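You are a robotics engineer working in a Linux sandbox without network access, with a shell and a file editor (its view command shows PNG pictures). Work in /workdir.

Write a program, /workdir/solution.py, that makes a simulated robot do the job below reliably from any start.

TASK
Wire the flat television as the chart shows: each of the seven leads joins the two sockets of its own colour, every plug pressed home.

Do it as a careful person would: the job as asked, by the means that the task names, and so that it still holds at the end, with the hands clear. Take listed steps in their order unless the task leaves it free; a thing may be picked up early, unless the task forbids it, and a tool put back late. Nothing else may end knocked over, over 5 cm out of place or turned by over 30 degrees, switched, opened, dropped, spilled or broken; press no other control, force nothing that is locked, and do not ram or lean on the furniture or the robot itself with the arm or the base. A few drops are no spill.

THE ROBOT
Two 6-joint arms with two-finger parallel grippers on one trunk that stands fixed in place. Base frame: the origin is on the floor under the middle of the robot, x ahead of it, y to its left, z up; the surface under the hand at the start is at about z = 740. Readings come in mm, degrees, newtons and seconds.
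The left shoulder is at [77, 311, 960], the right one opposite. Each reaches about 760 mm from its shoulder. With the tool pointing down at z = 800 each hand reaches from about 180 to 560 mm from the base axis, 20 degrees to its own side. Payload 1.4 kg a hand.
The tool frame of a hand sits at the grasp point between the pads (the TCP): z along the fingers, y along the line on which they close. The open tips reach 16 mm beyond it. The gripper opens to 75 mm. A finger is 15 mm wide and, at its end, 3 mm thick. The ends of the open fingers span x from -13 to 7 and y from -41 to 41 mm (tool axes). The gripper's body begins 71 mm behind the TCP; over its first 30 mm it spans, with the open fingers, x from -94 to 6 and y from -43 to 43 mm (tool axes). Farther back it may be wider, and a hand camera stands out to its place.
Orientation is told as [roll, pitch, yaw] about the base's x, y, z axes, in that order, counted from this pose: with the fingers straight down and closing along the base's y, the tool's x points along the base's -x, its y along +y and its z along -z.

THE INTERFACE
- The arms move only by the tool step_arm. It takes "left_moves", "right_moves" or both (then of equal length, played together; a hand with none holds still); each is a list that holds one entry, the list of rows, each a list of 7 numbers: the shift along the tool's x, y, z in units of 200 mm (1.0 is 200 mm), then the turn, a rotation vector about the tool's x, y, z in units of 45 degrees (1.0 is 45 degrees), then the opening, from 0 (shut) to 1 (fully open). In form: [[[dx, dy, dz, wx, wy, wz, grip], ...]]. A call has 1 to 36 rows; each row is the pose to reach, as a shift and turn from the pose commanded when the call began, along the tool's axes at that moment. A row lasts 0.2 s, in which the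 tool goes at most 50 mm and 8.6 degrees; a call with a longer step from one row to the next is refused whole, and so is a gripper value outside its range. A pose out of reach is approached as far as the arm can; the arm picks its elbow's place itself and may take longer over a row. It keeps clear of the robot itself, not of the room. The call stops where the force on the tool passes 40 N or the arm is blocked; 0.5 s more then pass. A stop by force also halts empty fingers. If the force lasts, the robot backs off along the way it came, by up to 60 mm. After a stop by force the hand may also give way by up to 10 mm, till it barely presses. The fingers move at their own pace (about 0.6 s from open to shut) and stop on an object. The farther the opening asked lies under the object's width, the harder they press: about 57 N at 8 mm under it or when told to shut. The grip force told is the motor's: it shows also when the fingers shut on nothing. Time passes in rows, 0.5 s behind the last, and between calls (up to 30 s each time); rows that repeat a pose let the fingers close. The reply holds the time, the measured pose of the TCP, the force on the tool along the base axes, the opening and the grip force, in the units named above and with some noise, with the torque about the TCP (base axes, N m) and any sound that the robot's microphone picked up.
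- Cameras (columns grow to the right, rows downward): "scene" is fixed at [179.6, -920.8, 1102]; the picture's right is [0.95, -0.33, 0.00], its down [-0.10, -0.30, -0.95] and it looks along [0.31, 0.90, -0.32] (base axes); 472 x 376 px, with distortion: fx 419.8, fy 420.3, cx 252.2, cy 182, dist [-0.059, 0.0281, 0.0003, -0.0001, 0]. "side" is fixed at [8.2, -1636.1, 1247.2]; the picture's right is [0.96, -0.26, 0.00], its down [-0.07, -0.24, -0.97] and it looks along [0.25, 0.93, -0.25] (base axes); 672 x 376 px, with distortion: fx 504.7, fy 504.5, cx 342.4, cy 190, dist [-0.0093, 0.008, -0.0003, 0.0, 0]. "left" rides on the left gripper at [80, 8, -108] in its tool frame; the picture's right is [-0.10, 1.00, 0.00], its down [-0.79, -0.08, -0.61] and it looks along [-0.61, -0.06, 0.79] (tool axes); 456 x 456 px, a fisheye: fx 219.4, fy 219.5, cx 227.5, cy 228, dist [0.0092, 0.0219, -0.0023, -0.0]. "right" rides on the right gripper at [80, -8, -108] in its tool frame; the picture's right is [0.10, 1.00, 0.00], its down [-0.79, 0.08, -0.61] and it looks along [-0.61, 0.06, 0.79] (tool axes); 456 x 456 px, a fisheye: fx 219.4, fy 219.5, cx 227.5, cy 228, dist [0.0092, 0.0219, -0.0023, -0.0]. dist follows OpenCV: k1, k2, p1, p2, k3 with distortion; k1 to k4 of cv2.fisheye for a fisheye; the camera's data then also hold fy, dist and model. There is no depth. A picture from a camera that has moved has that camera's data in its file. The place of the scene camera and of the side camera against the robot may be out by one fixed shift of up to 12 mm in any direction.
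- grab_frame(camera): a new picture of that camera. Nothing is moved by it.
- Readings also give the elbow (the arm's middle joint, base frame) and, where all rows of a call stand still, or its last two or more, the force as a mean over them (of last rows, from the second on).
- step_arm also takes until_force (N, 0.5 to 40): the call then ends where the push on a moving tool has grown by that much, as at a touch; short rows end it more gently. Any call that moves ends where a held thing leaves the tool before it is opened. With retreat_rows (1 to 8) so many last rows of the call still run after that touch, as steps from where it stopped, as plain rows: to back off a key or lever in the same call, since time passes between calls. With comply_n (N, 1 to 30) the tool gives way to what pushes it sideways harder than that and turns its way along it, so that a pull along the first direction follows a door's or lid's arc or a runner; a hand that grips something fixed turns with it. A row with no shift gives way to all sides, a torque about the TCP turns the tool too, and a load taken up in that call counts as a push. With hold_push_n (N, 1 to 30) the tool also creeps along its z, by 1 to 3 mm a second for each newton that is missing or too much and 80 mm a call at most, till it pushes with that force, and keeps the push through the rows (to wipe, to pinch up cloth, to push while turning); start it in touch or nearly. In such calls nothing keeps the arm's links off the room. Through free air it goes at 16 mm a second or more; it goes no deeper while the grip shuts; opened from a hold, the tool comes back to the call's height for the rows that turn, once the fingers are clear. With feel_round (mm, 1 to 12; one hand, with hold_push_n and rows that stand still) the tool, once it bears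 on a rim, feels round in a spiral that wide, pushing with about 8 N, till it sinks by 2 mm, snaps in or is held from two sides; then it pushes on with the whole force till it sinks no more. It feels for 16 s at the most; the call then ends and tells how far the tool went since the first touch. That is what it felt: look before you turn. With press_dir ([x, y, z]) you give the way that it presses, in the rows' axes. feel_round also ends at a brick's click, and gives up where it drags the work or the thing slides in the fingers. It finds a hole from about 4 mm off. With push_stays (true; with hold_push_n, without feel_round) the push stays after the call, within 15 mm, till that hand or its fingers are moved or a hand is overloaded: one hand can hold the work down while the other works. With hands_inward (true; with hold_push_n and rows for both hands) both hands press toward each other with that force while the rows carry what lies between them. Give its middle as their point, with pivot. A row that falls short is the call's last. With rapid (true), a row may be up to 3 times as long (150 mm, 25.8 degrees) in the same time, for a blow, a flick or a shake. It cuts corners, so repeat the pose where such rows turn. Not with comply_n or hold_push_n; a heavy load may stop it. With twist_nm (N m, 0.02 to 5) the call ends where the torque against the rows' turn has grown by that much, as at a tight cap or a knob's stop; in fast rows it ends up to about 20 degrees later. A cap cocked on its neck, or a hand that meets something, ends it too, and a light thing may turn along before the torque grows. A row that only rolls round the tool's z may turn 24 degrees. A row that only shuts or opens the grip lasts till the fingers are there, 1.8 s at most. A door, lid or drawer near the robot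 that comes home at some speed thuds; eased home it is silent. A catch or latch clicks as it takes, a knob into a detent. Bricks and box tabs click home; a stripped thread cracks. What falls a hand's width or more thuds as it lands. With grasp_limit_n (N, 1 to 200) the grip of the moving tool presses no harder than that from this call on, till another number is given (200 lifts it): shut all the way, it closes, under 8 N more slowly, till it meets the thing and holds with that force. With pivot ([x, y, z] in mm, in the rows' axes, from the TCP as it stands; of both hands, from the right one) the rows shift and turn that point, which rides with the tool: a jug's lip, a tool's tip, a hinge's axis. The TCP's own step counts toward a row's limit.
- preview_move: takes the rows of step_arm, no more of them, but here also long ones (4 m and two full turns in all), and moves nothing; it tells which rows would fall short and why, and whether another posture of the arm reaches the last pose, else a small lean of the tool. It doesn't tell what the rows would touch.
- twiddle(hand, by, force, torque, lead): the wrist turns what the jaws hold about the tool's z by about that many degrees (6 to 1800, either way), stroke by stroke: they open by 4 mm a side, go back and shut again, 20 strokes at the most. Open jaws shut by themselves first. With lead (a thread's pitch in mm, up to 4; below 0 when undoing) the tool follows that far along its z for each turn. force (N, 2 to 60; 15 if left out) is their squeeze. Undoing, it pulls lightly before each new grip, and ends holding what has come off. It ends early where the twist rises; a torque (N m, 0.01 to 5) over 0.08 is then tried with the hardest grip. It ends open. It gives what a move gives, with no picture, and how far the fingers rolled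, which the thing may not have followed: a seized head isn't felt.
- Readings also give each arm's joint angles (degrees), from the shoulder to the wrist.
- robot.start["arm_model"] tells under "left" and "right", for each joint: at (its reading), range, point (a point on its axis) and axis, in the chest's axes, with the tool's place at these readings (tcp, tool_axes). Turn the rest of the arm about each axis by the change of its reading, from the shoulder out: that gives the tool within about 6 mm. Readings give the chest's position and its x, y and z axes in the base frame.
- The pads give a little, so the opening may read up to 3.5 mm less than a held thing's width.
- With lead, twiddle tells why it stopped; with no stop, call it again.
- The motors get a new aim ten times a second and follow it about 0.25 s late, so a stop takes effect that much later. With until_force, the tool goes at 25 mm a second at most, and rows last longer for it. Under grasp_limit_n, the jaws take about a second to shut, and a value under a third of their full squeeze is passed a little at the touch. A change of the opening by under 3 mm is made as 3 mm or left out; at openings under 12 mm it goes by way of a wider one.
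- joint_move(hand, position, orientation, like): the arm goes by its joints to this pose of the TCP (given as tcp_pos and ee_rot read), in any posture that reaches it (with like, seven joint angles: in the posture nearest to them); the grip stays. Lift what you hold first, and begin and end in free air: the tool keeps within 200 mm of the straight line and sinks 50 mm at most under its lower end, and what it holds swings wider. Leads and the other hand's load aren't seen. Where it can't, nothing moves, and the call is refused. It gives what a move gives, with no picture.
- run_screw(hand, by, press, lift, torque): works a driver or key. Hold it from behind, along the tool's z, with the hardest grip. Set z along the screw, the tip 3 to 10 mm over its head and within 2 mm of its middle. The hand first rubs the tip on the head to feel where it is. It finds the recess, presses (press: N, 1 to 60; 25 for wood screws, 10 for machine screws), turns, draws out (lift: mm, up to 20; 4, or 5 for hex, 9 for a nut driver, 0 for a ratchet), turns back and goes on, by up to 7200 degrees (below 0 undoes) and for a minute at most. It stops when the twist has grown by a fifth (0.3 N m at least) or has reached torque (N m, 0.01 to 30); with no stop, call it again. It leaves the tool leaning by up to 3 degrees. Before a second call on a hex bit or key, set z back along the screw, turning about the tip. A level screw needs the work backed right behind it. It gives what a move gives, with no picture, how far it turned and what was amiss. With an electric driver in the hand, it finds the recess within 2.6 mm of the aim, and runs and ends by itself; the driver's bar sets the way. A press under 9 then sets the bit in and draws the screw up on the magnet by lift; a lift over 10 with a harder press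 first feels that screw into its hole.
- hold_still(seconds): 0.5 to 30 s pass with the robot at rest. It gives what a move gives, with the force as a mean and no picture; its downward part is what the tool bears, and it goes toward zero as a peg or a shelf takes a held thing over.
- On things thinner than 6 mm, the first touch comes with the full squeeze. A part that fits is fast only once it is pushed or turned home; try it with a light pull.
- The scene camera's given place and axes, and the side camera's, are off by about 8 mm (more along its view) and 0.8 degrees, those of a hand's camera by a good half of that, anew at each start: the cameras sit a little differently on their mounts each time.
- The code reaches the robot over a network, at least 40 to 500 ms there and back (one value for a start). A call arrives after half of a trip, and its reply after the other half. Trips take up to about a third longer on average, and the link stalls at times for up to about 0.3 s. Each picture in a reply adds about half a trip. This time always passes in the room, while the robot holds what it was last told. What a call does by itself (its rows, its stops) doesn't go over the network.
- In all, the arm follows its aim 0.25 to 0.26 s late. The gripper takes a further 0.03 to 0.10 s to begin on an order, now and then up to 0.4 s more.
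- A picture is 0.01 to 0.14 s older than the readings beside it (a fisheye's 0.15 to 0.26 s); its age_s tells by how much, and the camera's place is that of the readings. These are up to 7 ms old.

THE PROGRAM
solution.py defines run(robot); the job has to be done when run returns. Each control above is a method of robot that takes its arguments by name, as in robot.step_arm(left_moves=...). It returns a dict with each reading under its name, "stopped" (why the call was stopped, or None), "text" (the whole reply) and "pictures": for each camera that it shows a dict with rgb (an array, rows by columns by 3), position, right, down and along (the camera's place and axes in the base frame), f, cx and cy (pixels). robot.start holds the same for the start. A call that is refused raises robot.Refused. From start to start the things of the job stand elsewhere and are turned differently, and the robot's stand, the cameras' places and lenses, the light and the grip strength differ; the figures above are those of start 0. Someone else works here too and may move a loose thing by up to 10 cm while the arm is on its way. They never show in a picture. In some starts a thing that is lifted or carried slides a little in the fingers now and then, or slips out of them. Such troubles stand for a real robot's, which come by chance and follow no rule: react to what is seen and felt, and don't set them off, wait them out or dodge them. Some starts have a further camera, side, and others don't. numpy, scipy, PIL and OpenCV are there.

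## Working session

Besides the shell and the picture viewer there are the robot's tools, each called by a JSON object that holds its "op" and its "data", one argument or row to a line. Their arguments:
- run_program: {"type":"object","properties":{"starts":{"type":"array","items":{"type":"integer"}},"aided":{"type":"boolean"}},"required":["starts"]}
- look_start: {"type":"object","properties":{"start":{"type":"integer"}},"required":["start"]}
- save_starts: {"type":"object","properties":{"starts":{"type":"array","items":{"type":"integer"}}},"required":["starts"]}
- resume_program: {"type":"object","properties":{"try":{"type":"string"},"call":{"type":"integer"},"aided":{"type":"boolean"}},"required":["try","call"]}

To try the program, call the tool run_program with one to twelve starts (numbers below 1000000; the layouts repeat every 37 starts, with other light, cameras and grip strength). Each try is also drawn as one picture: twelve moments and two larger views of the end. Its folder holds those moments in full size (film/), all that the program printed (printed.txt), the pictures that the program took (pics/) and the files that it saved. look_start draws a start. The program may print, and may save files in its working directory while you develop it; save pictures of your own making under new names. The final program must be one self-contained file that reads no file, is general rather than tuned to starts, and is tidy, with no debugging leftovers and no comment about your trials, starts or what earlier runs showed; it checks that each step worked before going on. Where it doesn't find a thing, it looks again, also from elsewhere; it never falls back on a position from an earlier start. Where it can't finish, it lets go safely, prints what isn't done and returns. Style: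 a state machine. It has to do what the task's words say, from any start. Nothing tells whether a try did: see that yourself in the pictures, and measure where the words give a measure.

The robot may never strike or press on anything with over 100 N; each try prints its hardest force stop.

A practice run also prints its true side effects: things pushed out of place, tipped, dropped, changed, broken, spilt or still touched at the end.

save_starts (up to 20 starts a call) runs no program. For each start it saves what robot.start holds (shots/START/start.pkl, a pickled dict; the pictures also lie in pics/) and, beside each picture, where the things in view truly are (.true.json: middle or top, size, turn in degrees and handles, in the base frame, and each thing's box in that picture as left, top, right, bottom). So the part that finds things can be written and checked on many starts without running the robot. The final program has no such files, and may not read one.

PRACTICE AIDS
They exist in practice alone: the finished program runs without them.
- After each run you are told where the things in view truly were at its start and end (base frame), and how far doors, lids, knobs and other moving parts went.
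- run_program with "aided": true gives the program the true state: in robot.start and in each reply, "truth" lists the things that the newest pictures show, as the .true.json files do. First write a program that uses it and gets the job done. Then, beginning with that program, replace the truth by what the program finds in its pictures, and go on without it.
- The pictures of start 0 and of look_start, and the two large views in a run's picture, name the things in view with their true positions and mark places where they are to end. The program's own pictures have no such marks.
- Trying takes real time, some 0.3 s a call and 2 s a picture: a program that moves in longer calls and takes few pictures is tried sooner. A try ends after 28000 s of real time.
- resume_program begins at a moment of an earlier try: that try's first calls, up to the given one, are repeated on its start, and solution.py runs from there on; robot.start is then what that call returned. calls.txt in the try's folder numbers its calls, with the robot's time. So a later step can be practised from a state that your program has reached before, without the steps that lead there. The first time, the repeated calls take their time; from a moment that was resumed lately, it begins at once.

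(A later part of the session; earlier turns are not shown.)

```bash
cd /workdir && cat src/c_plan.py
```

```text
# ---------------------------------------------------------------- planning

# Balls (x, y, z, radius) that stand for a hand; a finger's y counts from its pad.
FINGER_BALLS = np.array([(3, 2, 12, 4), (-4, 2, 11, 4), (2, 3, 0, 5), (-14, 3, -1, 5), (0, 6, -17, 7), (-28, 6, -18, 7),
                         (-4, 10, -38, 11), (-46, 9, -40, 10), (-7, 14, -60, 15), (-45, 14, -60, 15), (-78, 12, -62, 14)])
BODY_BALLS = np.array([*((x, y, -86, 19) for x in (-77, -44, -11) for y in (-26, 26)), (-44, 0, -122, 34),
                       (10, 0, -128, 9), (35, 0, -128, 9), (60, 0, -128, 9), (90, 0, -125, 21)])
RADII = np.r_[FINGER_BALLS[:, 3].repeat(2), BODY_BALLS[:, 3], 40, 38, 45, 42, 42, 45, 50, 45]
TIPS, FINGERS = 8, 2 * len(FINGER_BALLS)
CAMERA, GRIPPER_BODY = np.array([80.0, 0, -108]), ((-94, -43, -140), (6, 43, -71))
STAND = (-200, -435, 0), (168, 435, 846)
# The outer edges of fingers that pinch a cable.
PINCH_EDGES = np.array([(x, side * y, z) for side in (1, -1) for x, y, z in (
    (-21, 6.6, -2), (-14, 5, 6), (-6.6, 3.7, 14.3), (6, 3.7, 14.3), (6, 5, 8), (6, 6.2, 1), (6, 7.5, -8), (6, 10, -15),
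    (6, 12.3, -22), (6, 15.5, -29))])


def lack(value, wanted):
    """0 where a value is as large as wanted, 1 where it is zero, and more below that."""
    return np.square(np.maximum(wanted - value, 0) / wanted)


def optimise(cost, centre, spread, count=400):
    """The cheapest vector that random search finds round a centre, and its cost; cost takes a stack of them."""
    elite = np.array([centre])
    for width, size in ((1.2, 2 * count), *((width, count // 2) for width in (0.5, 0.3, 0.17, 0.09, 0.04))):
        noise = RANDOM.normal(size=(size, len(centre))) * RANDOM.uniform(0.2, 1.3, (size, 1))
        x = np.vstack([elite, elite[RANDOM.integers(len(elite), size=size)] + noise * width * spread])
        costs = cost(x)
        elite = x[np.argsort(costs)[:max(2, int(20 * width))]]
    return elite[0], float(costs.min())


class Posture:
    """An arm at a stack of joint angles, as balls."""

    def __init__(self, hand, q, gap, margin=None):
        joints, self.tool = joint_frames(hand, q)
        self.hand, self.q = hand, q
        self.margin = np.minimum(q - JOINT_LOW, JOINT_HIGH - q).min(-1) if margin is None else margin
        fingers = (FINGER_BALLS[:, None, :3] + [0, gap / 2, 0]) * [[1, 1, 1], [1, -1, 1]]
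        (shoulder, _), (elbow, _), (knuckle, _), (wrist, axis) = joints[1:5]
        links = [wrist, wrist + 74 * SIDE[hand] * axis, *(knuckle + t * (elbow - knuckle) for t in np.linspace(0, 1, 5)),
                 (shoulder + elbow) / 2]
        self.balls = np.concatenate([put(self.tool, np.vstack([*fingers, BODY_BALLS[:, :3]])), np.stack(links, -2)], -2)

    @classmethod
    def at(cls, hand, pose, gap):
        q, margin = inverse(hand, pose)
        return cls(hand, q, gap, margin)

    def distance(self, points, radii, skip=0):
        """The least distance to other balls, leaving out the first of its own."""
        own = self.balls[..., skip:, :]
        squares = (np.square(own).sum(-1)[..., None] + np.square(points).sum(-1)[..., None, :]
                   - 2 * own @ np.swapaxes(points, -1, -2))
        return (np.sqrt(np.maximum(squares, 0)) - RADII[skip:, None] - radii).min((-1, -2))

    def crowding(self, other, room=35):
        """The cost of being near the other arm."""
        return 3 * lack(self.distance(other.balls, RADII), room)

    def jostling(self, holder, gap):
        """The cost of meeting a hand that pinches a cable, whose fingers may come between these open ones."""
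        x, y, z = np.moveaxis(put(inv(self.tool) @ holder.tool, PINCH_EDGES), -1, 0)
        fingers = np.maximum.reduce([0.67 * z - 0.74 * x - 14.5, z - 14.3, x - 6, 7.5 - np.abs(y), np.abs(y) - gap / 2 - 25])
        arms = np.minimum(self.distance(holder.balls, RADII, FINGERS), holder.distance(self.balls, RADII, FINGERS))
        return 1.5 * lack(fingers.min(-1) + 1, 4.5) + 3 * lack(arms, 25)


def cable_curve(start, out, end, back, count=9):
    """Points on a slack cable that leaves its two ends in these directions; a shorter one bends it sooner."""
    start, out, end, back = np.broadcast_arrays(start, out, end, back)
    handle = 25 + 0.3 * norm(end - start)[..., None]
    t = np.linspace(0, 1, count)[:, None]
    weights = np.hstack([(1 - t) ** 3, 3 * t * (1 - t) ** 2, 3 * t ** 2 * (1 - t), t ** 3])
    return weights @ np.stack([start, start + handle * out, end + handle * back, end], -2)


def box_distance(points, low, high):
    outside = np.maximum(np.subtract(low, points), points - high)
    return norm(np.maximum(outside, 0)) + np.minimum(outside.max(-1), 0)


class Room:
    """What stands about: the table, the robot's stand, the television with its seated plugs, and the chart."""

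    def __init__(self):
        self.tv, self.seated = tv_guess(420, 50, 0), set()

    def socket(self, colour, index):
        return self.tv @ shift(*SOCKETS[colour][index], 0)

    def local(self, points):
        return (points - place(self.tv)) @ self.tv[:3, :3]

    def off_tv(self, points):
        """How far points lie beside the television, seen from above."""
        return box_distance(self.local(points)[..., :2], (-118, -206), (138, 206))

    def on_table(self, points):
        """Whether points lie beside the television and the chart."""
        x, y, _ = np.moveaxis(self.local(points), -1, 0)
        return (self.off_tv(points) > 4) & ((x < 165) | (np.abs(y) > 300)) & (points[..., 0] < 800)

    def ground(self, points):
        """Points set down on the table or the television, as a cable drapes over the two."""
        return flat_ground(points) + (SOCKET_TOP - 13 - TABLE_Z) * ramp(self.off_tv(points), 45, 5)[..., None] * Z

    def clearance(self, points, table=True):
        local = self.local(points)
        chart = np.maximum(0.94 * (185 + 0.35 * local[..., 2] - local[..., 0]), np.abs(local[..., 1]) - 290)
        return np.minimum.reduce([points[..., 2] - TABLE_Z * table, box_distance(local, (-118, -206, -99), (138, 206, -3)), chart,
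                                  box_distance(points, *STAND), norm(points[..., :2] - [-20, 0]) - 60])

    def plugs(self, sockets):
        return put(self.tv, [(*SOCKETS[colour][index], z) for colour, index in sockets for z in (10, 24)])

    def arches(self, sockets):
        """Points on the cables that run between these sockets."""
        ends = [put(self.tv, [(*xy, 20) for xy in SOCKETS[colour]]) for colour, index in sockets if index and (colour, 0) in sockets]
        return np.vstack([0 * Z, *(cable_curve(a, 1.4 * Z, b, 1.4 * Z)[1:-1] for a, b in ends)])

    def headroom(self, points):
        """The clearance from the wired cables as well."""
        return np.minimum(self.clearance(points), norm(points[..., None, :] - self.arches(self.seated)).min(-1))

    def tangle(self, posture, sockets, skip=0, care=0.3):
        """The cost of being near the plugs in these sockets and near the cables between them."""
        if not sockets:
            return 0
        return (3 * lack(posture.distance(self.plugs(sockets), 10, skip), 12)
                + care * np.minimum(lack(posture.distance(self.arches(sockets), 3), 22 + 20 * care), 3))

    def strain(self, posture, room=30, skip=0):
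        """The cost of a posture: near a joint's limit, near straight, or nearer than room to anything.

        Fingers that are at work on something are skipped, and their hand may brush a cable.
        """
        clearance = (self.clearance(posture.balls) - RADII)[..., skip:].min(-1)
        base = posture.distance(np.array([[60, -300 * SIDE[posture.hand], z] for z in (890, 960)]), 60)
        return (3 * lack(posture.margin, 9) + 0.5 * lack(posture.q[..., 2] - JOINT_LOW[2], 35) + 3 * lack(clearance, room)
                + 3 * lack(base, 30) + self.tangle(posture, self.seated, skip, 0.3 if skip else 1.3))


# ---------------------------------------------------------------- how plugs are held and seated

GRASP_POINT, CABLE_POINT, STUB = np.array([2.0, 0, 14.5]), np.array([0.0, 0, 11.0]), 56.0
FLAT_TILT, STEEP_TILT = 52.0, 40.0
LEAN, SIDE_LEAN, HOVER = 14.0, 12.0, 100.0
BEND, TAKE_GAP = 25.0, 44.0
JOINT_STIFFNESS = np.array([80.0, 80, 80, 10, 10, 10])


class Hold:
    """How a hand holds a lead: the near plug's pose in the tool's frame, and how far behind it the grip is."""

    def __init__(self, plug, stub=0.0):
        self.plug, self.stub = plug, stub
        self.point = CABLE_POINT if stub else place(plug)
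        self.tilt = np.degrees(np.arctan2(plug[0, 2], plug[2, 2]))
        self.wide = abs(roll_between(turn(Y, self.tilt), plug)) < 45
        self.droop = min(16 * (stub / 45) ** 2.2, 60)
        self.hidden, self.spoilt = self.tilt < 0 or stub > 90, False

    @classmethod
    def on_plug(cls, wide, tilt):
        return cls(shift(GRASP_POINT) @ turn(Y, tilt) @ turn(Z, 0 if wide else 90))

    @classmethod
    def on_cable(cls, tilt=90.0, stub=STUB):
        return cls(shift(CABLE_POINT) @ turn(Y, tilt) @ turn(Z, 90) @ shift(0, 0, stub), stub)

    def suits(self, wanted):
        """Whether this hold does for the one that is wanted."""
        if wanted.stub:
            return self.stub and not self.hidden
        return not (self.stub or self.spoilt) and self.wide == wanted.wide and self.tilt < wanted.tilt + 11

    def target(self, plug):
        """Where this grip is on a plug at this pose: at its middle, or on its cable, which runs under its axis."""
        axis = plug[..., :3, 2]
        return place(plug) - self.stub * (axis + np.radians(self.droop) / 3 * (Z - axis[..., 2:] * axis))

    def centred(self, tool, target):
        """The tool's pose, shifted to bring this grip to the target."""
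        return shift(target - put(tool, [self.point])[..., 0, :]) @ tool

    def outlet(self, tool):
        """Where the free cable leaves the hand, and in which direction."""
        plug = tool @ self.plug
        return place(plug) - max(self.stub, PLUG_BACK) * plug[..., :3, 2], -plug[..., :3, 2]

    def draping(self, tool):
        """The cost of an attitude in which the free cable would come to rest on the hand."""
        if self.stub:
            return 0.25 * lack(1 - self.outlet(tool)[1][..., 2], 1)
        return lack(tool[..., 2, :3] @ [0.74, 0, -0.67], 0.7) + 0.15 * np.square(tool[..., 2, 1])

    def free_length(self, colour):
        return LEAD_LENGTH[colour] - 7 - PLUG_BACK - max(self.stub, PLUG_BACK)

    def near(self, tool):
        """The near plug's pose as it droops on its stub of cable."""
        plug = tool @ self.plug
        axis = middle = plug[..., :3, 2]
        for _ in range(2):
            sink = self.droop * np.cross(middle, -Z)
            middle = (turn(sink, 0.64)[..., :3, :3] @ axis[..., None])[..., 0]
        return frame((turn(sink) @ plug)[..., :3, :3], place(plug) + self.stub * (middle - axis))

    def far(self, tool, colour):
        """The far plug's pose when it hangs free."""
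        start, way = self.outlet(tool)
        angle = np.arccos(np.clip(-way[..., 2:], -1, 1))
        drop = self.free_length(colour) + PLUG_BACK - 2 * BEND * (1 - np.cos(angle / 2))
        at = start + unit(way * [1, 1, 0]) * 2 * BEND * np.sin(angle / 2) - drop * Z
        rot = turn(unit(np.cross(way, -Z)), np.degrees(angle[..., 0])) @ tool @ self.plug @ turn(X, 180)
        return frame(rot[..., :3, :3], at)


def pressing(hand, q, point, force):
    """How far the joints' aims have to lead for a force at a point."""
    return np.degrees(force @ jacobian(hand, q, point)[:3] / JOINT_STIFFNESS)


class Berth:
    """One way for a hand to seat a plug: the socket, the hand's heading on the television, and its tilt."""

    def __init__(self, hand, colour, index, yaw, tilt):
        self.hand, self.colour, self.index, self.yaw = hand, colour, index, yaw
        self.key, self.hold = (colour, index), Hold.on_plug(yaw == 0, tilt)
        self.steep = tilt < FLAT_TILT
        self.name = hand, self.key, yaw, self.steep

    def mouth(self, tv):
        """The middle of the socket's mouth, with x along the hand's heading."""
        return tv @ shift(*SOCKETS[self.colour][self.index], 0) @ turn(Z, self.yaw)

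    def plug(self, tv, tip, lean=0.0, side=0.0, spin=0.0):
        """The plug's pose with its tip here, leaning away from the hand and to the left, and spun about its axis."""
        return (self.mouth(tv) @ shift(tip) @ turn(Y, lean) @ turn(X, -side) @ DOWN
                @ turn(Z, spin + (0 if self.hold.wide else 90)) @ shift(0, 0, -PLUG_TIP))

    def seated(self, tv):
        return self.plug(tv, (SEAT_HEIGHT - PLUG_TIP) * Z)

    def postures(self, tv, side=0.0):
        """The arm with the plug home, at the socket's mouth, and above it."""
        plugs = [self.seated(tv), self.plug(tv, 3 * Z, LEAN, side), self.plug(tv, HOVER * Z, LEAN, side)]
        return Posture.at(self.hand, np.array(plugs) @ inv(self.hold.plug), 22)

    def aims(self, tv, forces, *leans):
        """The postures to which the arm is told to go for these forces, given along the mouth's axes."""
        q, mouth = inverse(self.hand, self.plug(tv, -3 * Z, *leans) @ inv(self.hold.plug))[0], self.mouth(tv)
        return Posture(self.hand, q + pressing(self.hand, q, place(mouth), np.array(forces) @ mouth[:3, :3].T), 22)

    def refusal(self, tv, forces, *leans):
        """The cost of aims for these forces that lie beyond a joint's limit or in the robot's stand."""
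        aims = self.aims(tv, forces, *leans)
        return lack(aims.margin, 4) + 2 * lack((box_distance(aims.balls, *STAND) - RADII).min(-1), 26)

    def thrust(self, tv):
        """The cost, and the force for each newton of pressing down; near the stand it has to slant away from that."""
        slants = np.linspace(0, 0.5, 11)
        forces = (slants[:, None] * X - Z) @ self.mouth(tv)[:3, :3]
        costs = self.refusal(tv, np.array([18, 28])[:, None, None] * forces).max(0) + np.square(slants)
        return costs.min(), forces[costs.argmin()]

    def cornering(self, side):
        """The forces that slide the tongue's low corner across the slot, and then along it into its corner."""
        return ((8, 3 * side, -8), (3, 8 * side, -10)) if self.hold.wide else ((3, 7 * side, -8), (9, 2 * side, -10))

    def sides(self, room):
        """The ways in which the plug can lean aside as it enters, from the best on."""
        costs = {side: room.strain(self.postures(room.tv, side), 10, FINGERS)[1] - 1e-4 * side * self.yaw
                 + self.refusal(room.tv, self.cornering(np.sign(side)), LEAN, side).max() for side in (SIDE_LEAN, -SIDE_LEAN)}
        return [side for side in sorted(costs, key=costs.get) if costs[side] < min(costs.values()) + 0.6]

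    def cost(self, room):
        return (room.strain(self.postures(room.tv), 3, FINGERS).max() + self.thrust(room.tv)[0]
                + 0.25 * self.hold.wide + 0.5 * self.steep)


def wirings(room, colour):
    """The ways to wire a lead from the cheapest on, each (cost, first berth, second berth).

    It is easier with a plug in each hand; where only one hand reaches the sockets, the other feeds it the lead.
    """
    berths = [Berth(hand, colour, index, yaw, tilt)
              for hand, index, yaw, tilt in product(HANDS, (0, 1), (-90, 0, 90), (FLAT_TILT, STEEP_TILT))]
    costs, ways = {berth: berth.cost(room) for berth in berths}, []
    for second in (berth for berth in berths if berth.key not in room.seated):
        other = colour, 1 - second.index
        ahead = unit(place(inv(second.mouth(room.tv)) @ room.socket(*other)))[0]
        cost = costs[second] + room.tangle(second.postures(room.tv), {other}).max() + 0.4 * max(0.2 - ahead, 0)
        for first in (berth for berth in berths if berth.key == other):
            if first.hand == second.hand or not (first.steep or second.steep):
                feeding = (0.7 + 0.3 * first.steep) * (first.hand == second.hand)
                ways.append((cost + (other not in room.seated) * feeding + costs[first], first, second))
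    return sorted(ways, key=lambda way: way[0])


def plan_order(room):
    """The leads' order, so that the hands stay clear of what is wired."""
    options = {}
    for colour in SOCKETS:
        options[colour] = []
        for cost, first, second in wirings(room, colour)[:20]:
            postures = [berth.postures(room.tv) for berth in (first, second)]
            clash = {other: sum(room.tangle(posture, {(other, 0), (other, 1)}).max() for posture in postures)
                     for other in SOCKETS if other != colour}
            options[colour].append((cost, clash))
    plans = {frozenset(): (0.0, [])}
    for _ in SOCKETS:
        longer = {}
        for done, (total, steps) in plans.items():
            for colour in (colour for colour in SOCKETS if colour not in done):
                for cost, clash in options[colour]:
                    cost += total + sum(clash[other] for other in done)
                    if cost < longer.get(done | {colour}, (np.inf,))[0]:
                        longer[done | {colour}] = cost, steps + [colour]
        plans = longer
    return plans[frozenset(SOCKETS)][1]
```

```bash
cd /workdir && cat src/e_cell.py
```

```text
# ---------------------------------------------------------------- both arms and the lead between them

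class Cell:
    """The arms in the room, what they hold of the lead at hand, and the moves that have to respect both."""

    def __init__(self, robot):
        self.arms, self.room = Arms(robot), Room()
        self.colour, self.holds = None, {}

    def posture(self, hand):
        return Posture(hand, self.arms.joints(hand), self.arms.opening[hand])

    def anchors(self):
        """The backs of this lead's seated plugs."""
        return [place(self.room.socket(*key)) + (SEAT_HEIGHT + PLUG_BACK) * Z
                for key in self.room.seated if key[0] == self.colour]

    def load_cost(self, postures):
        """The cost of pulling the held lead taut, or of dragging its plugs over things."""
        ends, length, cost = self.anchors(), LEAD_LENGTH.get(self.colour, 0) - 7 - 2 * PLUG_BACK, 0
        for hand, hold in self.holds.items():
            ends.append(hold.outlet(postures[hand].tool)[0])
            length -= max(hold.stub - PLUG_BACK, 0)
            near = place(hold.near(postures[hand].tool))
            cost = cost + 2 * lack(self.room.clearance(near) - PLUG_TIP, 25)
            cost = cost + lack(postures[OTHER[hand]].distance(near[..., None, :], 12), 15)
        if self.holds and len(ends) > 1:
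            return cost + 3 * lack(length - norm(ends[0] - ends[1]), 25)
        for hand, hold in self.holds.items():
            far = place(hold.far(postures[hand].tool, self.colour))
            cost = cost + lack(self.room.headroom(far) - PLUG_TIP, 70)
            cost = cost + 0.5 * lack(postures[OTHER[hand]].distance(far[..., None, :] + np.outer((0, 35, 70), Z), 12), 15)
        return cost

    def travel(self, goals, load=True):
        """Bring the hands to their goals by a way that keeps clear of everything; an arm without a goal stays."""
        start = np.concatenate([self.arms.joints(hand) for hand in HANDS])
        end = np.concatenate([inverse(hand, goals[hand])[0] if hand in goals else self.arms.joints(hand) for hand in HANDS])
        free = np.repeat([hand in goals for hand in HANDS], 6)

        def course(x, count):
            t = np.linspace(0, 1, count + 2)[1:-1, None]
            paced = t + np.tanh(x[:, None, 12:]).repeat(6, -1) * np.sin(np.pi * t) / np.pi
            return start + (end - start) * paced + free * x[:, None, :12] * np.sqrt(np.sin(np.pi * t))

        def cost(x):
            q = course(x, 11)
            postures = {hand: Posture(hand, q[..., 6 * i:6 * i + 6], self.arms.opening[hand]) for i, hand in enumerate(HANDS)}
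            total = sum(self.room.strain(postures[hand]) for hand in goals) + postures["left"].crowding(postures["right"])
            return (total + load * self.load_cost(postures)).mean(-1) + np.square(x[:, :12] / 100).sum(-1)

        x = np.zeros(14)
        if cost(x[None])[0] > 0.03:
            x, _ = optimise(cost, x, np.array([8, 8, 10, 12, 10, 12] * 2 + [0.7, 0.7]), 160)
        count = int(np.clip(np.abs(end - start).max() / 8 + np.abs(x[:12]).max() / 3, 1, 9))
        q = np.vstack([course(x[None], count)[0], end])
        self.arms.sweep({hand: list(q[:, 6 * i:6 * i + 6]) for i, hand in enumerate(HANDS) if hand in goals})

    def viewpoint(self, hand, target, distance, yaw=0.0, pitch=0.0):
        """A pose, near the one asked for, from which the hand's camera has a free view of the target."""
        def poses(x):
            return shift(target) @ attitude(x[:, 0], x[:, 1]) @ shift(-CAMERA - x[:, 2:] * unit(Z - 0.12 * X))

        def cost(x):
            posture = Posture.at(hand, poses(x), self.arms.opening[hand])
            return (self.room.strain(posture, 45) + (OTHER[hand] in self.holds) * posture.crowding(self.posture(OTHER[hand]), 60)
                    + 0.05 * np.square((x - wanted) / spread).sum(-1))

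        wanted, spread = np.array([yaw, pitch, distance]), np.array([30, 15, 40.0])
        return poses(optimise(cost, wanted, spread, 100)[0][None])[0]

    def look_at(self, hand, target, distance, yaw=0.0, pitch=0.0):
        """Take a picture of the target; the other hand makes way unless it holds the lead."""
        idle = {other: PARK[other] for other in HANDS if other not in self.holds}
        self.travel({**idle, hand: self.viewpoint(hand, target, distance, yaw, pitch)})
        return self.arms.look(hand)

    def free_cable(self, hand, tool):
        """Points on the cable from a hand to the lead's other plug, which is seated or hangs."""
        hold, anchors = self.holds[hand], self.anchors()
        start, way = hold.outlet(tool)
        if anchors:
            return cable_curve(start, way, anchors[0], Z, 13)
        return cable_curve(start, 0.45 * way, place(hold.far(tool, self.colour)) + PLUG_BACK * Z, Z, 13)

    def meeting(self, holder, tool, plug, wanted, rolls, near):
        """For each roll about its axis, and a stack of offers of a plug: the other hand's cost and pose for the grip.

        That hand has to keep off the holder, and off the cable, which must not hide a plug that is near the holder.
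        """
        taker, offer = OTHER[holder], Posture.at(holder, tool, 2)
        pose = wanted.centred(plug @ turn(Z, np.array(rolls, float)[:, None]) @ inv(wanted.plug), wanted.target(plug))
        close, apart = (Posture.at(taker, pose @ shift(0, 0, -back), TAKE_GAP) for back in (0, 55))
        cost = sum(self.room.strain(posture) + posture.jostling(offer, TAKE_GAP) for posture in (close, apart))
        if near:
            cable, eye = self.free_cable(holder, tool)[:, 2:], put(pose, [CAMERA - 20 * Z])
            sight = eye + np.linspace(0, 0.8, 5)[:, None] * (place(plug)[:, None] - eye)
            cost += 0.5 * lack(norm(cable[:, :, None] - sight[:, :, None]).min((2, 3)), 30)
            return cost + 0.3 * np.tanh(lack(close.distance(cable[:, 1:], 2), 15)), pose
        start, way = self.holds[holder].outlet(tool)
        cable = cable_curve(start, 0.45 * way, place(plug) - PLUG_BACK * plug[..., :3, 2], -plug[..., :3, 2], 17)
        return cost + 1.5 * lack(box_distance(put(inv(pose), cable), *GRIPPER_BODY).min(-1), 22), pose

    def plan_offer(self, holder, wanted, near, seen):
        """The cost, and poses of the holder, of the plug that it offers, and of the other hand as it grips.

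        The cable rolls between the holder's fingers as they turn, which makes the plug's roll a matter of chance.
        """
        hold, side, now, anchors = self.holds[holder], SIDE[holder], self.arms.tool(holder), self.anchors()
        loose = hold.near if near else lambda tool: hold.far(tool, self.colour)
        drift = np.eye(4) if seen is None else inv(loose(now)) @ seen
        usual = np.r_[anchors[0] + 120 * Z if anchors else (350, 40 * side, 1040), -75 * side, 75 if near else 45, 0]
        spread = np.array([60, 70, 25, 35, 20, 55.0])

        def rate(x):
            tool = shift(x[:, :3]) @ attitude(*x[:, 3:].T)
            plug, offer, cable = loose(tool) @ drift, Posture.at(holder, tool, 2), self.free_cable(holder, tool)
            cost = self.room.strain(offer) + self.room.strain(Posture.at(holder, tool @ shift(0, 0, -45), 20))
            cost += 0.3 * lack(offer.distance(cable[:, 4:], 2), 15) + 0.004 * np.square((x - usual) / spread).sum(-1)
            if anchors:
                cost += 2 * lack(hold.free_length(self.colour) - norm(np.diff(cable, axis=-2)).sum(-1) + 10, 22)
            else:
                cost += lack(self.room.clearance(cable[:, -1]), 125) + lack(self.room.headroom(cable[:, -1]), 85) + hold.draping(tool)
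            grips, poses = self.meeting(holder, tool, plug, wanted, range(0, 360, 30), near)
            turned = np.sqrt(np.square(tool - now)[:, 0 if near else 2:3, :3].sum((1, 2)))
            if seen is not None and not hold.stub:
                cost += np.square((offer.q - self.arms.joints(holder)) / 200).sum(-1) + 0.5 * np.square(turned)
            doubt = 1000 if seen is None else 10 + 35 * turned + (0.4 if anchors else 0.1) * norm(place(tool - now))
            chances = np.exp(-np.square(np.array([[0], [30], [60], [90], [60], [30]]) / doubt) / 2)
            risks = grips.min(0, keepdims=True) if wanted.stub else np.minimum(grips[:6], grips[6:])
            cost += (chances * 1.2 * np.tanh(risks / 1.2)).sum(0) / chances.sum(0) + 0.05 * grips.min(0)
            return cost, tool, plug, poses[grips.argmin(0), np.arange(len(x))]

        starts = [usual] + [np.r_[place(now), attitude_angles(now)]] * (seen is not None)
        if not hold.stub:
            starts = starts[1:] or [usual + [0, 0, 45, yaw * side, -5, roll * side] for yaw, roll in ((50, 110), (110, -70))]
        x, _ = min((optimise(lambda x: rate(x)[0], start, spread, 200 // len(starts)) for start in starts), key=lambda found: found[1])
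        return [part[0] for part in rate(x[None])]

    def plan_grip(self, hand, wanted, plug, near):
        """The cost and pose of the best grip on a plug that is offered; the pads square one that is a little askew."""
        askew = np.arange(0, 180, 10) if wanted.stub else np.linspace(-1, 1, 9) * (10 if wanted.wide else 16)
        costs, poses = self.meeting(OTHER[hand], self.arms.tool(OTHER[hand])[None], plug[None], wanted, np.r_[askew, askew + 180], near)
        costs = costs[:, 0] + (not wanted.stub) * 0.2 * np.square(np.tile(askew, 2) / askew[-1])
        best = np.argmin(costs + 0.05 * np.square(poses[:, 0] - self.arms.tool(hand))[:, :3, :3].sum((1, 2)))
        return costs[best], poses[best, 0]

    def plan_glance(self, hand, plug, grip):
        """A pose near a grip from which the hand's camera sees the plug from aside, and so its tilt in that grip."""
        roll, aside = (a.ravel() for a in np.meshgrid(np.arange(-70, 71, 10.0), np.arange(-70, 71, 35.0)))
        poses = plug @ turn(Z, roll) @ inv(plug) @ grip @ shift(0, aside, -60)
        posture, holder, eye = Posture.at(hand, poses, TAKE_GAP), self.posture(OTHER[hand]), put(poses, [CAMERA])
        sight = eye + np.linspace(0, 0.8, 7)[:, None] * (place(plug) - eye)
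        cost = (self.room.strain(posture) + posture.crowding(holder, 25) + lack(holder.distance(sight, 0), 20)
                + 4 * lack(np.abs(unit(place(plug) - eye[:, 0]) @ grip[:3, 1]), 0.85) + np.square(roll / 200) + np.square(aside / 400))
        return poses[np.argmin(cost)]

    def plan_stretch(self, hand, tool, near):
        """A pose in which a hand's cable runs straight to the other hand at this pose, and the shift that pulls it taut.

        The hand holds the plug next to the other's fingers, or the far end, which had best be below them.
        """
        hold, other, now = self.holds[hand], self.holds[OTHER[hand]], self.arms.joints(hand)
        keeper, (start, out) = Posture.at(OTHER[hand], tool, 2), other.outlet(tool)
        length = other.stub - PLUG_BACK if near else hold.free_length(self.colour) - max(other.stub - PLUG_BACK, 0)
        straight, spread = frame((tool @ other.plug if near else DOWN)[:3, :3], start), np.array([1, 1, 0.25, 0.25, 3]) * (12 if near else 40)

        def rate(x):
            line = straight @ turn(x[:, :3] * [1, 1, 0])
            way = line[:, :3, 2]
            bend = np.arccos(np.clip(way @ out, -1, 1))
            slack = 2 + (not near) * (10 + 20 * (bend - np.sin(bend)))
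            plug = (line @ shift(0, 0, length - slack) @ turn(x[:, 2:] * [1, 1, 0]) @ turn(Z, x[:, 4])
                    @ shift(0, 0, max(hold.stub, PLUG_BACK)))
            pose, pull = plug @ inv(hold.plug), (slack + 16)[:, None] * way
            postures = [Posture.at(hand, moved, 26) for moved in (pose, shift(pull) @ pose, pose @ shift(0, 0, -45))]
            cost = sum(self.room.strain(posture) + keeper.crowding(posture, 6 if near else 35) for posture in postures)
            cost += lack(self.room.headroom(place(plug)), 60) + 0.04 * np.square(x[:, :4] / spread[:4]).sum(-1)
            if not near:
                cost += lack(keeper.distance(put(line, np.outer((0.3, 0.5, 0.7), length * Z)), 2), 10)
            return cost + np.square((postures[0].q - now) / (100 if near else 500)).sum(-1), pose, pull

        starts = np.outer(range(0, 360, 90), np.eye(5)[4])
        x, _ = min((optimise(lambda x: rate(x)[0], start, spread, 120) for start in starts), key=lambda found: found[1])
        return [part[0] for part in rate(x[None])[1:]]

    def plan_escort(self, berth, sides):
        """The pose in which the helper keeps its end of the lead slack while the other hand seats its plug."""
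        helper, tv = OTHER[berth.hand], self.room.tv
        busy = [berth.postures(tv, lean).q for lean in sides] + [berth.aims(tv, np.outer((12, 30), berth.thrust(tv)[1])).q]
        busy += [berth.aims(tv, berth.cornering(np.sign(lean)), LEAN, lean).q for lean in sides]
        busy, hold = Posture(berth.hand, np.vstack(busy)[:, None], 22), self.holds[helper]
        back = place(berth.seated(tv)) + PLUG_BACK * Z
        usual, spread = np.r_[back + [0, 80 * SIDE[helper], 110], -75 * SIDE[helper], 60, 0], np.array([55, 55, 30, 35, 22, 45.0])

        def cost(x):
            tool = shift(x[:, :3]) @ attitude(*x[:, 3:].T)
            posture, cable = Posture.at(helper, tool, self.arms.opening[helper]), cable_curve(*hold.outlet(tool), back, Z)
            spare = hold.free_length(self.colour) - norm(np.diff(cable, axis=-2)).sum(-1)
            return (self.room.strain(posture) + posture.crowding(busy, 50).max(0) + 2 * lack(spare + 5, 20)
                    + lack(self.room.headroom(place(hold.near(tool))), 60) + 0.02 * np.square((x - usual) / spread).sum(-1))

        x, _ = optimise(cost, usual, spread)
        return shift(x[:3]) @ attitude(*x[3:])
```

```bash
cd /workdir && cat src/b_see.py | sed -n 1,400p
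```

```text
# ---------------------------------------------------------------- pictures

HUES = {"red": 2, "orange": 23, "brown": 23, "yellow": 47, "green": 135, "blue": 221}
HUE_WIDTH = {"red": 7, "orange": 7, "brown": 8, "yellow": 8, "green": 24, "blue": 14}
CUES = (*HUES, "white", "dark", "none")
GRAINS = 12
TABLE_TINT = np.array([0.93, 1.0, 0.975])

# The outline of a finger as its camera sees it: x, distance from the pad's face, z.
FINGER = np.array([(-40.6, 1.85, -23.7), (-20.6, 0.4, -1.7), (-6.6, 0.2, 14.3), (5.9, -0.1, 14.3), (5.9, 2.7, 14.3),
                   (5.9, 5.2, 1.3), (5.9, 6.5, -7.7), (5.9, 11.3, -21.7), (5.9, 17.9, -36.7), (6, 27, -58)])
RANDOM = np.random.default_rng(0)


def sample(image, uv, channel=None):
    """Bilinear values of an image (rows, columns, channels) at pixel places."""
    u = np.clip(uv[..., 0], 0, image.shape[1] - 1.001)
    v = np.clip(uv[..., 1], 0, image.shape[0] - 1.001)
    i, j = v.astype(int), u.astype(int)
    a, b = v - i, u - j
    if channel is None:
        a, b, channel = a[..., None], b[..., None], slice(None)
    return ((image[i, j, channel] * (1 - b) + image[i, j + 1, channel] * b) * (1 - a)
            + (image[i + 1, j, channel] * (1 - b) + image[i + 1, j + 1, channel] * b) * a)


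def ramp(x, low, high):
    return np.clip((x - low) / (high - low), 0, 1)


def colour_cues(rgb):
    """For each cue, how well each pixel of a white-balanced image has that colour (0 to 1)."""
    hue, saturation, value = cv2.split(cv2.cvtColor(rgb.astype(np.float32), cv2.COLOR_RGB2HSV))
    strength = saturation * value / (value + 0.08)
    maps = []
    for name, centre in HUES.items():
        off = ((hue - centre + 180) % 360 - 180) / (HUE_WIDTH[name] + 1.0 / (strength + 0.05))
        maps.append(np.exp(-0.5 * off ** 2) * ramp(strength, *((0.12, 0.32) if name == "brown" else (0.14, 0.45))))
    maps += [ramp(strength, 0.3, 0.12) * ramp(value, 0.3, 1.5), ramp(value, 0.8, 0.2), np.zeros_like(value)]
    return np.dstack(maps)


class View:
    """A hand camera's picture, with the tool's pose and the camera's place on the tool."""

    def __init__(self, picture, tool, mount, gap, balance):
        self.rgb = cv2.GaussianBlur(picture["rgb"].astype(np.float32) / balance.astype(np.float32), (0, 0), 0.6)
        self.focal = np.array([picture["f"], picture["fy"]])
        self.centre = np.array([picture["cx"], picture["cy"]])
        self.lens = np.r_[np.asarray(picture["dist"])[::-1], 1]
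        self.tool, self.gap, self.pose = tool, gap, tool @ mount
        self.eye = place(self.pose)

    def project(self, points):
        local = (points - self.eye) @ self.pose[:3, :3]
        radius = norm(local[..., :2])
        angle = np.minimum(np.arctan2(radius, local[..., 2]), 1.6)
        scale = angle * np.polyval(self.lens, angle ** 2) / np.maximum(radius, 1e-9)
        return local[..., :2] * scale[..., None] * self.focal + self.centre

    def ray(self, uv):
        flat = (np.asarray(uv, float) - self.centre) / self.focal
        angle = norm(flat)
        for _ in range(6):
            angle = norm(flat) / np.polyval(self.lens, angle ** 2)
        local = np.concatenate([unit(flat) * np.sin(angle)[..., None], np.cos(angle)[..., None]], -1)
        return local @ self.pose[:3, :3].T

    @cached_property
    def cues(self):
        return colour_cues(self.rgb)

    @cached_property
    def grain(self):
        """For each of the GRAINS, how well edges run that way at each pixel (-1 to 1), however faint they are."""
        image = np.log(self.rgb + 0.15)
        slope = cv2.Sobel(image, cv2.CV_32F, 0, 1, scale=1 / 8) - 1j * cv2.Sobel(image, cv2.CV_32F, 1, 0, scale=1 / 8)
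        doubled = np.square(slope).sum(-1) / (np.square(np.abs(slope)).sum(-1) + 0.012 ** 2)
        maps = (doubled[..., None] * np.exp(-2j * np.pi * np.arange(GRAINS) / GRAINS)).real.astype(np.float32)
        return cv2.GaussianBlur(maps, (0, 0), 0.9)

    @cached_property
    def free(self):
        """The pixels that the hand itself does not cover."""
        mask = np.zeros(self.rgb.shape[:2], np.uint8)
        cv2.circle(mask, tuple(int(c) for c in self.centre), min(mask.shape) // 2 - 5, 1, -1)
        body = [(7, y, -56) for y in range(-64, 65, 8)] + [(7, 64, -150), (7, -64, -150)]
        for outline in (*(finger_outline(self.gap, side, root=True) for side in (1, -1)), np.array(body, float)):
            cv2.fillPoly(mask, [np.round(self.project(put(self.tool, outline)) * 16).astype(np.int32)], 0, shift=4)
        return mask.astype(np.float32)[..., None]

    def sees(self, uv):
        return sample(self.free, uv, 0) > 0.5

    def find_edges(self, uv, normal, cue, reach):
        """Along each normal, the offset to the likeliest edge and the trust in it."""
        steps = np.arange(-reach - 1, reach + 1.01, 0.5)
        line = uv[:, None] + steps[:, None] * normal[:, None]
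        along = normal[:, None, ::-1] * [0.7, -0.7]
        profile = (sample(self.rgb, line + along) + sample(self.rgb, line - along)) / 2
        slope = norm(profile[:, 2:] - profile[:, :-2])
        left, mid, right = slope[:, :-2], slope[:, 1:-1], slope[:, 2:]
        offset = steps[2:-2] + 0.25 * np.clip((right - left) / np.maximum(2 * mid - left - right, 1e-6), -1, 1)
        contrast = mid / (norm(profile[:, 2:-2]) + 0.4)
        trust = ((mid >= left) & (mid > right)) * contrast ** 2 / (contrast ** 2 + 0.04 ** 2)
        inner, outer = (sample(self.cues, line[:, 2:-2] + d * normal[:, None], cue[:, None]) for d in (-1.6, 1.6))
        trust *= np.where(cue[:, None] == CUES.index("none"), 0.5, np.clip(0.25 + 1.5 * (inner - outer), 0.02, 1))
        best = np.argmax(trust * np.sqrt(contrast) * np.exp(-(offset / reach) ** 2), 1)
        rows = np.arange(len(uv))
        return offset[rows, best], trust[rows, best]

    def fit(self, outline, pose, prior, spread, reaches=(5, 3, 2, 2, 1.5)):
        """Move a model till its edges lie on the picture's; returns its pose and the share of edges found.

        outline(view, pose) gives edge points, tangents and outward directions in the model's frame, and
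        their cues.  spread tells how far the pose may lie from the prior, along and about the model's axes.
        """
        stiffness = 1 / np.square(spread)
        found = 0.0
        for reach in reaches:
            points, tangent, outward, cue = outline(self, pose)
            if len(points) < 8:
                return pose, 0.0
            uv = self.project(put(pose, points))
            grad = np.stack([self.project(put(pose, points + 0.1 * axis)) - uv for axis in np.eye(3)], -1) / 0.1
            normal = unit((grad @ tangent[..., None])[..., 0])[:, ::-1] * [1, -1]
            normal *= np.sign(np.einsum("ni,nij,nj->n", normal, grad, outward) + 1e-9)[:, None]
            push = np.einsum("ni,nij->nj", normal, grad)
            slope = np.hstack([push, np.radians(np.cross(points, push))])
            offset, trust = self.find_edges(uv, normal, cue, reach)
            away, step = untwist(inv(prior) @ pose), np.zeros(6)
            for _ in range(4):
                weight = 1.5 * trust / (1 + ((offset - slope @ step) / (0.3 * reach)) ** 2) ** 2
                step = np.linalg.solve(slope.T * weight @ slope + np.diag(stiffness),
                                       slope.T * weight @ offset - stiffness * away)
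            pose = pose @ twist(step)
            found = float(np.mean((np.abs(offset - slope @ step) < 0.8) & (trust > 0.12)))
        return pose, found

    def rate(self, probes, poses, edge_weight=1.0):
        """How well a model fits at each pose: its colour inside, none outside, and contrast at its edges."""
        inner, outer, cue, filling, filling_cue = probes
        uv = self.project(put(poses, np.vstack([inner, outer, filling])))
        limit = np.array(self.rgb.shape[1::-1]) - 1
        u, v = np.moveaxis(np.clip(uv + 0.5, 0, limit).astype(int), -1, 0)
        free = self.free[v, u, 0]
        colour = self.cues[v, u, np.r_[cue, cue, filling_cue]] * free
        n = len(inner)
        both = free[:, :n] * free[:, n:2 * n] if len(filling) else 1
        score = ((colour[:, :n] - colour[:, n:2 * n]) * both).mean(1)
        if len(filling):
            score += 0.5 * colour[:, 2 * n:].mean(1)
        if edge_weight:
            a, b = self.rgb[v[:, :n], u[:, :n]], self.rgb[v[:, n:2 * n], u[:, n:2 * n]]
            contrast = norm(a - b) / (norm(a + b) / 2 + 0.4)
            score += edge_weight * (both * contrast / (contrast + 0.1)).mean(1)
        return score

    def search(self, probes, prior, spread, about=None, count=2500, edge_weight=1.0):
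        """The best-rated pose round the prior; spread is along and about the axes of the frame 'about'."""
        about = prior if about is None else about
        x = RANDOM.normal(size=(count, 6))
        for width in (0.35, 0.22, 0.14, 0.08, 0.04, 0.0):
            x = np.clip(x, -3.2, 3.2)
            poses = about @ twist(x * spread) @ inv(about) @ prior
            score = self.rate(probes, poses, edge_weight) - 0.004 * np.square(x).sum(1)
            order = np.argsort(-score)
            elite = x[order[:max(4, int(120 * width))]]
            x = np.vstack([elite, elite[RANDOM.integers(len(elite), size=count // 3)]
                           + RANDOM.normal(size=(count // 3, 6)) * width * RANDOM.uniform(0.3, 1.2, (count // 3, 1))])
        return poses[order[0]], float(score[order[0]])


def finger_outline(gap, side, root=False):
    corners = np.vstack([FINGER, [(-60, 3, -58)]]) if root else FINGER[:-1]
    return (corners + [0, gap / 2, 0]) * [1, side, 1]


def along_line(corners, step):
    """Evenly spread points of a polyline, and its direction at each."""
    points, tangents = [], []
    for a, b in zip(corners[:-1], corners[1:]):
        count = max(1, round(norm(b - a) / step))
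        points += [a + (b - a) * (i + 0.5) / count for i in range(count)]
        tangents += [unit(b - a)] * count
    return np.array(points), np.array(tangents)


def calibrate_mount(view, nominal):
    """The camera's true place on the tool, from where its own open fingers show."""
    parts = []
    for side in (1, -1):
        corners = put(inv(nominal), finger_outline(view.gap, side))
        for stretch, step in ((corners[:3], 2.5), (corners[2:6], 1.0), (corners[5:], 2.0)):
            points, tangent = along_line(stretch, step)
            parts.append((points, tangent, side * unit(np.cross(tangent, points))))
    points, tangent, outward = (np.vstack(part) for part in zip(*parts))
    cue = np.full(len(points), CUES.index("dark"))
    spread = np.array([3, 3, 5, 0.4, 0.4, 0.4])
    pose, _ = view.search((points - 1.5 * outward, points + 1.5 * outward, cue, points[:0], cue[:0]), view.pose, spread)
    pose, found = view.fit(lambda *_: (points, tangent, outward, cue), pose, view.pose, 2 * spread, (4, 3, 2, 2, 1.5))
    return nominal @ inv(pose) @ view.pose, found


class Boxes:
    """A rigid model of boxes, each (middle, size, cue); one without height is a flat patch."""

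    def __init__(self, boxes, step):
        self.middle, size = (np.array([box[i] for box in boxes], float) for i in (0, 1))
        self.half = size / 2
        self.cue = np.array([CUES.index(box[2]) for box in boxes])
        rows = []
        for index, (middle, half) in enumerate(zip(self.middle, self.half)):
            for axis in range(3):
                tangent, first, second = np.roll(np.eye(3), -axis, 0)
                count = int(np.ceil((2 * half[axis] - 2) / max(step, half[axis] / 10)))
                for a, b in ((1, 1), (1, -1), (-1, 1), (-1, -1)):
                    normals = a * first, b * second
                    if half[2] == 0 and min(normals[0][2], normals[1][2]) < 0:
                        continue
                    for t in (np.arange(max(count, 0)) + 0.5) / max(count, 1) * 2 - 1:
                        point = middle + half * (normals[0] + normals[1]) + tangent * t * (half[axis] - 1)
                        rows.append((*point, *tangent, *normals[0], *normals[1], index))
        rows = np.array(rows)
        self.points, self.tangent, self.first, self.second = (rows[:, i:i + 3] for i in (0, 3, 6, 9))
        self.owner = rows[:, 12].astype(int)

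    def hidden(self, points, eye):
        """Whether a box lies between each point and the eye, both in the model's frame."""
        way = unit(eye - points)
        way = np.where(np.abs(way) < 1e-6, 1e-6, way)[:, None]
        a, b = ((self.middle + s * (self.half - 0.1) - points[:, None]) / way for s in (-1, 1))
        near, far = np.minimum(a, b).max(-1), np.maximum(a, b).min(-1)
        return ((far > np.maximum(near, 0.5)) & (self.half[:, 2] > 0)).any(1)

    def outline(self, view, pose, masked=True):
        """The edge points that the view shows, with tangents, outward directions and cues."""
        eye = put(inv(pose), [view.eye])[0]
        way = unit(eye - self.points)
        a, b = ((way * normal).sum(1) for normal in (self.first, self.second))
        flat = self.half[self.owner, 2] == 0
        rim = flat | (a * b < 0)
        outward = self.first + self.second
        outward[flat, 2] = 0
        across = unit(np.cross(self.tangent, way))
        outward = across * np.sign((across * outward).sum(1) + 1e-9)[:, None]
        keep = (flat | (np.maximum(a, b) > 0)) & (rim | (np.minimum(a, b) > 0.2))
        keep &= np.abs((way * self.tangent).sum(1)) < 0.97
        keep[keep] = ~self.hidden(self.points[keep], eye)
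        if masked:
            keep &= view.sees(view.project(put(pose, self.points - outward)))
        cue = np.where(rim, self.cue[self.owner], CUES.index("none"))
        return self.points[keep], self.tangent[keep], outward[keep], cue[keep]

    def probes(self, view, pose, depth, most=160, masked=False):
        """Points just inside and outside the outline, and on the boxes' faces, for View.rate."""
        points, _, outward, cue = self.outline(view, pose, masked)
        every = max(1, len(points) // most)
        points, outward, cue = points[::every], outward[::every], cue[::every]
        coloured = cue < CUES.index("dark")
        owner = np.argmin(np.abs(np.abs(points[:, None] - self.middle) - self.half).sum(-1)
                          + 1e3 * (cue[:, None] != self.cue), 1)
        filling = (points + self.middle[owner])[coloured] / 2
        return points - depth * outward, points + depth * outward, cue, filling[::2], cue[coloured][::2]


# ---------------------------------------------------------------- the television and its plugs

# The television's frame lies in the plane of the sockets' tops; each slot is long along its y.
SOCKETS = {"yellow": ((-89.3, -177.6), (29.0, -154.6)), "green": ((-89.1, -21.4), (-31.1, -124.5)),
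           "white": ((-89.0, 45.9), (-31.0, -47.4)), "blue": ((54.2, -94.6), (113.6, -4.5)),
           "red": ((24.2, -44.5), (24.4, 75.9)), "orange": ((69.7, 156.2), (115.7, 60.7)),
           "brown": ((-12.6, 151.2), (-88.8, 179.3))}
SOCKET_TOP = 779.5
BOARDS = [((13, -100, -13), (127, 152, 0), "green"), ((29, 115, -13), (135, 123, 0), "yellow"),
          ((116, -64, -13), (32, 148, 0), "green"), ((-88.5, -160, -13), (29, 70, 0), "green")]
HOUSINGS = [((*xy, -5.8), (18.7, 18.8, 11.6), colour) for colour, pair in SOCKETS.items() for xy in pair]
SLOTS = [((*xy, 0), (6.6, 12.6, 0), "dark") for pair in SOCKETS.values() for xy in pair]
TV_COARSE, TV_FINE = Boxes(BOARDS, 8), Boxes(HOUSINGS, 4)
TV_WHOLE = Boxes(BOARDS + HOUSINGS, 6)
TV_SHARP = Boxes(HOUSINGS + SLOTS, 3)


def tv_guess(x, y, yaw):
    return shift(x, y, SOCKET_TOP) @ turn(Z, yaw)


def find_tv(view, guess, slack):
    """The television's pose from a view high above it, and the share of its edges found."""
    spread = np.array([slack, slack, 6, 2, 2, 3 + slack / 8])
    pose, _ = view.search(TV_COARSE.probes(view, guess, 12), guess, spread, edge_weight=0)
    return track_tv(view, pose, 6, 2.0)


def track_tv(view, prior, slack, tilt):
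    """The television's pose near a prior that may be off by a shift and by a turn about the camera."""
    spread = np.array([slack] * 3 + [tilt] * 3)
    pose, _ = view.search(TV_WHOLE.probes(view, prior, 4, 220, masked=True), prior, spread, view.pose, 1500, 0.3)
    pose, _ = view.search(TV_FINE.probes(view, pose, 2, 220, masked=True), pose, spread / 3, view.pose, 900, 0.5)
    return view.fit(TV_SHARP.outline, pose, pose, [10, 10, 10, 3, 3, 3], (3, 3, 2, 2, 1.5))


# A plug's frame lies in the middle of its body: z points to the tongue, x across its 13 mm, y across its 16 mm.
PLUG_TIP, PLUG_BACK, SEAT_HEIGHT = 17.0, 10.0, 10.0
PLUG_BOXES = (((0, 0, 13.5), (6.1, 12.1, 7.1)), ((0, 0, 0), (12.9, 16, 20)))
PLUG_RODS = ((2.85, -10, -14.4), (1.6, -14.4, -24))
PLUGS = {colour: Boxes([(*PLUG_BOXES[0], "none"), (*PLUG_BOXES[1], colour if colour in HUES else "none")], 1.8)
         for colour in SOCKETS}
PLUG_SKETCH = Boxes([(*box, "dark") for box in (*PLUG_BOXES, ((0, 0, -18), (3, 3, 16)))], 3.5)
OPPONENT = unit(np.array([(1, 1, 1), (1, -1, 0), (1, 1, -2.0)]))


def roll_between(a, b):
    """How far plug b is turned about its axis against plug a; half a turn makes no difference."""
    return (heading((inv(a) @ b)[..., :3, 0]) + 90) % 180 - 90


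def plug_faces(eye):
    """The corners of the eight faces that a plug turns to an eye: tongue, body, then boot and cable."""
    faces, square, across = [], np.array([(1, 1), (1, -1), (-1, -1), (-1, 1)]), unit(np.cross(Z, eye))
    for middle, size in PLUG_BOXES:
        for axis, side in enumerate(np.where(eye > middle, 1, -1)):
            faces.append(middle + np.roll(np.c_[np.full(4, side), square * [1, side]], axis, 1) * size / 2)
    for radius, near, far in PLUG_RODS:
        faces.append(np.outer([near, far, far, near], Z) + np.outer(square[:, 0] * radius, across))
    return np.vstack(faces)


class PlugPatch:
    """The part of a picture round a plug, to be matched by a drawing of that plug."""

    def __init__(self, view, colour, pose):
        uv = view.project(put(pose, [(x, y, z) for x in (-9, 9) for y in (-9, 9) for z in (-21, 18)]))
        limit = np.array(view.rgb.shape[1::-1])
        self.corner = np.clip(uv.min(0) - 9, 0, limit - 20).astype(int)
        end = np.clip(uv.max(0) + 9, self.corner + 20, np.minimum(limit, self.corner + 120)).astype(int)
        box = np.s_[self.corner[1]:end[1], self.corner[0]:end[0]]
        self.view, self.shape = view, view.rgb[box].shape[:2]
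        self.image = view.rgb[box].reshape(-1, 3) @ OPPONENT.T
        self.free = cv2.erode(view.free[box], np.ones((3, 3))).ravel()
        self.cue = view.cues[box][..., CUES.index(colour)].ravel()
        self.pixels = np.indices(self.shape)[::-1].reshape(2, -1).astype(np.float32)
        middle, front = view.project(put(pose, [0 * Z, PLUG_BACK * Z])) - self.corner
        along = np.clip((self.pixels.T - middle) @ unit(front - middle) / (norm(front - middle) + 3), -1.2, 1.2)
        self.shading = np.c_[along, along ** 2 - 0.3]

    def blur(self, flat, width=1.05):
        image = np.ascontiguousarray(flat.reshape(*self.shape, -1), np.float32)
        return cv2.GaussianBlur(image, (0, 0), width).reshape(len(flat), -1)

    def draw(self, poses):
        """For each pose and face, the share of each pixel that the face covers."""
        eye = put(inv(poses[0]), [self.view.eye])[0]
        corners = self.view.project(put(poses, plug_faces(eye))).reshape(-1, 8, 4, 2) - self.corner
        normal = (unit(np.roll(corners, -1, -2) - corners)[..., ::-1] * [-1, 1]).astype(np.float32)
        inside = np.clip(normal @ self.pixels - (normal * corners).sum(-1, keepdims=True).astype(np.float32), -0.5, 0.5)
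        cover, rest = np.maximum(inside[:, :, :2] + inside[:, :, 2:], 0).prod(2), 1
        for part in np.argsort([10 - eye[2], 0, eye[2] + 10]):
            cover[:, 3 * part:3 * part + 3] *= rest
            rest = rest - cover[:, 3 * part:3 * part + 3].sum(1, keepdims=True)
        return cover

    def improve(self, pose, prior, spread):
        """One step towards the pose whose drawing matches best; returns it and the mismatch before the step."""
        nudge = np.array([0.2, 0.2, 0.2, 1, 1, 1])
        covers = self.draw(pose @ twist(np.vstack([np.zeros(6), np.diag(nudge)])))
        faces = self.blur(covers[0].T)
        through = 1 - faces.sum(1, keepdims=True)

        # What lies behind the plug is guessed from the pixels round it, and trusted as far as these are alike.
        sums = ramp(through, 0.96, 1) * np.c_[self.image, self.image ** 2, np.ones(len(faces))]
        sums = self.blur(sums, 2) + 0.01 * self.blur(sums, 6) + 1e-4 * sums.mean(0) + 1e-9
        behind, squares = np.split(sums[:, :6] / sums[:, 6:], 2, 1)
        base = np.average(self.image, 0, faces[:, 3:6].sum(1) ** 4 * self.free * (0.05 + self.cue) + 1e-6)
        noise = np.square((0.03 + 0.05 * norm(base)) * np.array([1, 0.6, 0.6]))
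        variance = noise + 3 * through ** 2 * np.maximum(squares - behind ** 2, 0)

        # Each face has one shade of the body's colour, or of grey; the light may fade along the plug.
        wanted, weight = self.image - through * behind, self.free[:, None] / variance
        shades = tints = np.array([base[0] * X] * 3 + [base] * 5) + 1e-3 * X
        ridge, light = np.array([0.5, 10, 10]) / noise, np.ones((len(faces), 1))
        for _ in range(3):
            lit = faces * light
            weighted = lit.T * weight.T[:, None]
            normal = weighted @ lit + ridge[:, None, None] * np.eye(8)
            usual = np.c_[tints[:, 0], tints[:, 1:] * np.maximum(shades[:, :1] / tints[:, :1], 0.1)]
            shades = np.linalg.solve(normal, weighted @ wanted.T[..., None] + (ridge * usual).T[..., None])[..., 0].T
            plain = faces @ shades
            trust = weight * plain * (1 - through) ** 8
            fade = np.linalg.solve(self.shading.T * (trust * plain).sum(1) @ self.shading + 2000 * np.eye(2),
                                   self.shading.T @ (trust * (wanted - plain)).sum(1))
            light = 1 + self.shading @ fade[:, None]
            residual = wanted - light * plain
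            misfit = (residual ** 2 / variance).sum(1) / 4
            weight = (self.free / (1 + misfit))[:, None] / variance

        change = (covers[1:] - covers[0]) / nudge[:, None, None].astype(np.float32)
        slope = self.blur((np.c_[shades, np.ones(8)].T.astype(np.float32) @ change).T).reshape(-1, 4, 6)
        slope = np.swapaxes(slope[:, :3] * light[..., None] - slope[:, 3:] * behind[..., None], 0, 1)
        slope = slope - lit @ np.linalg.solve(normal, weighted @ slope)
```

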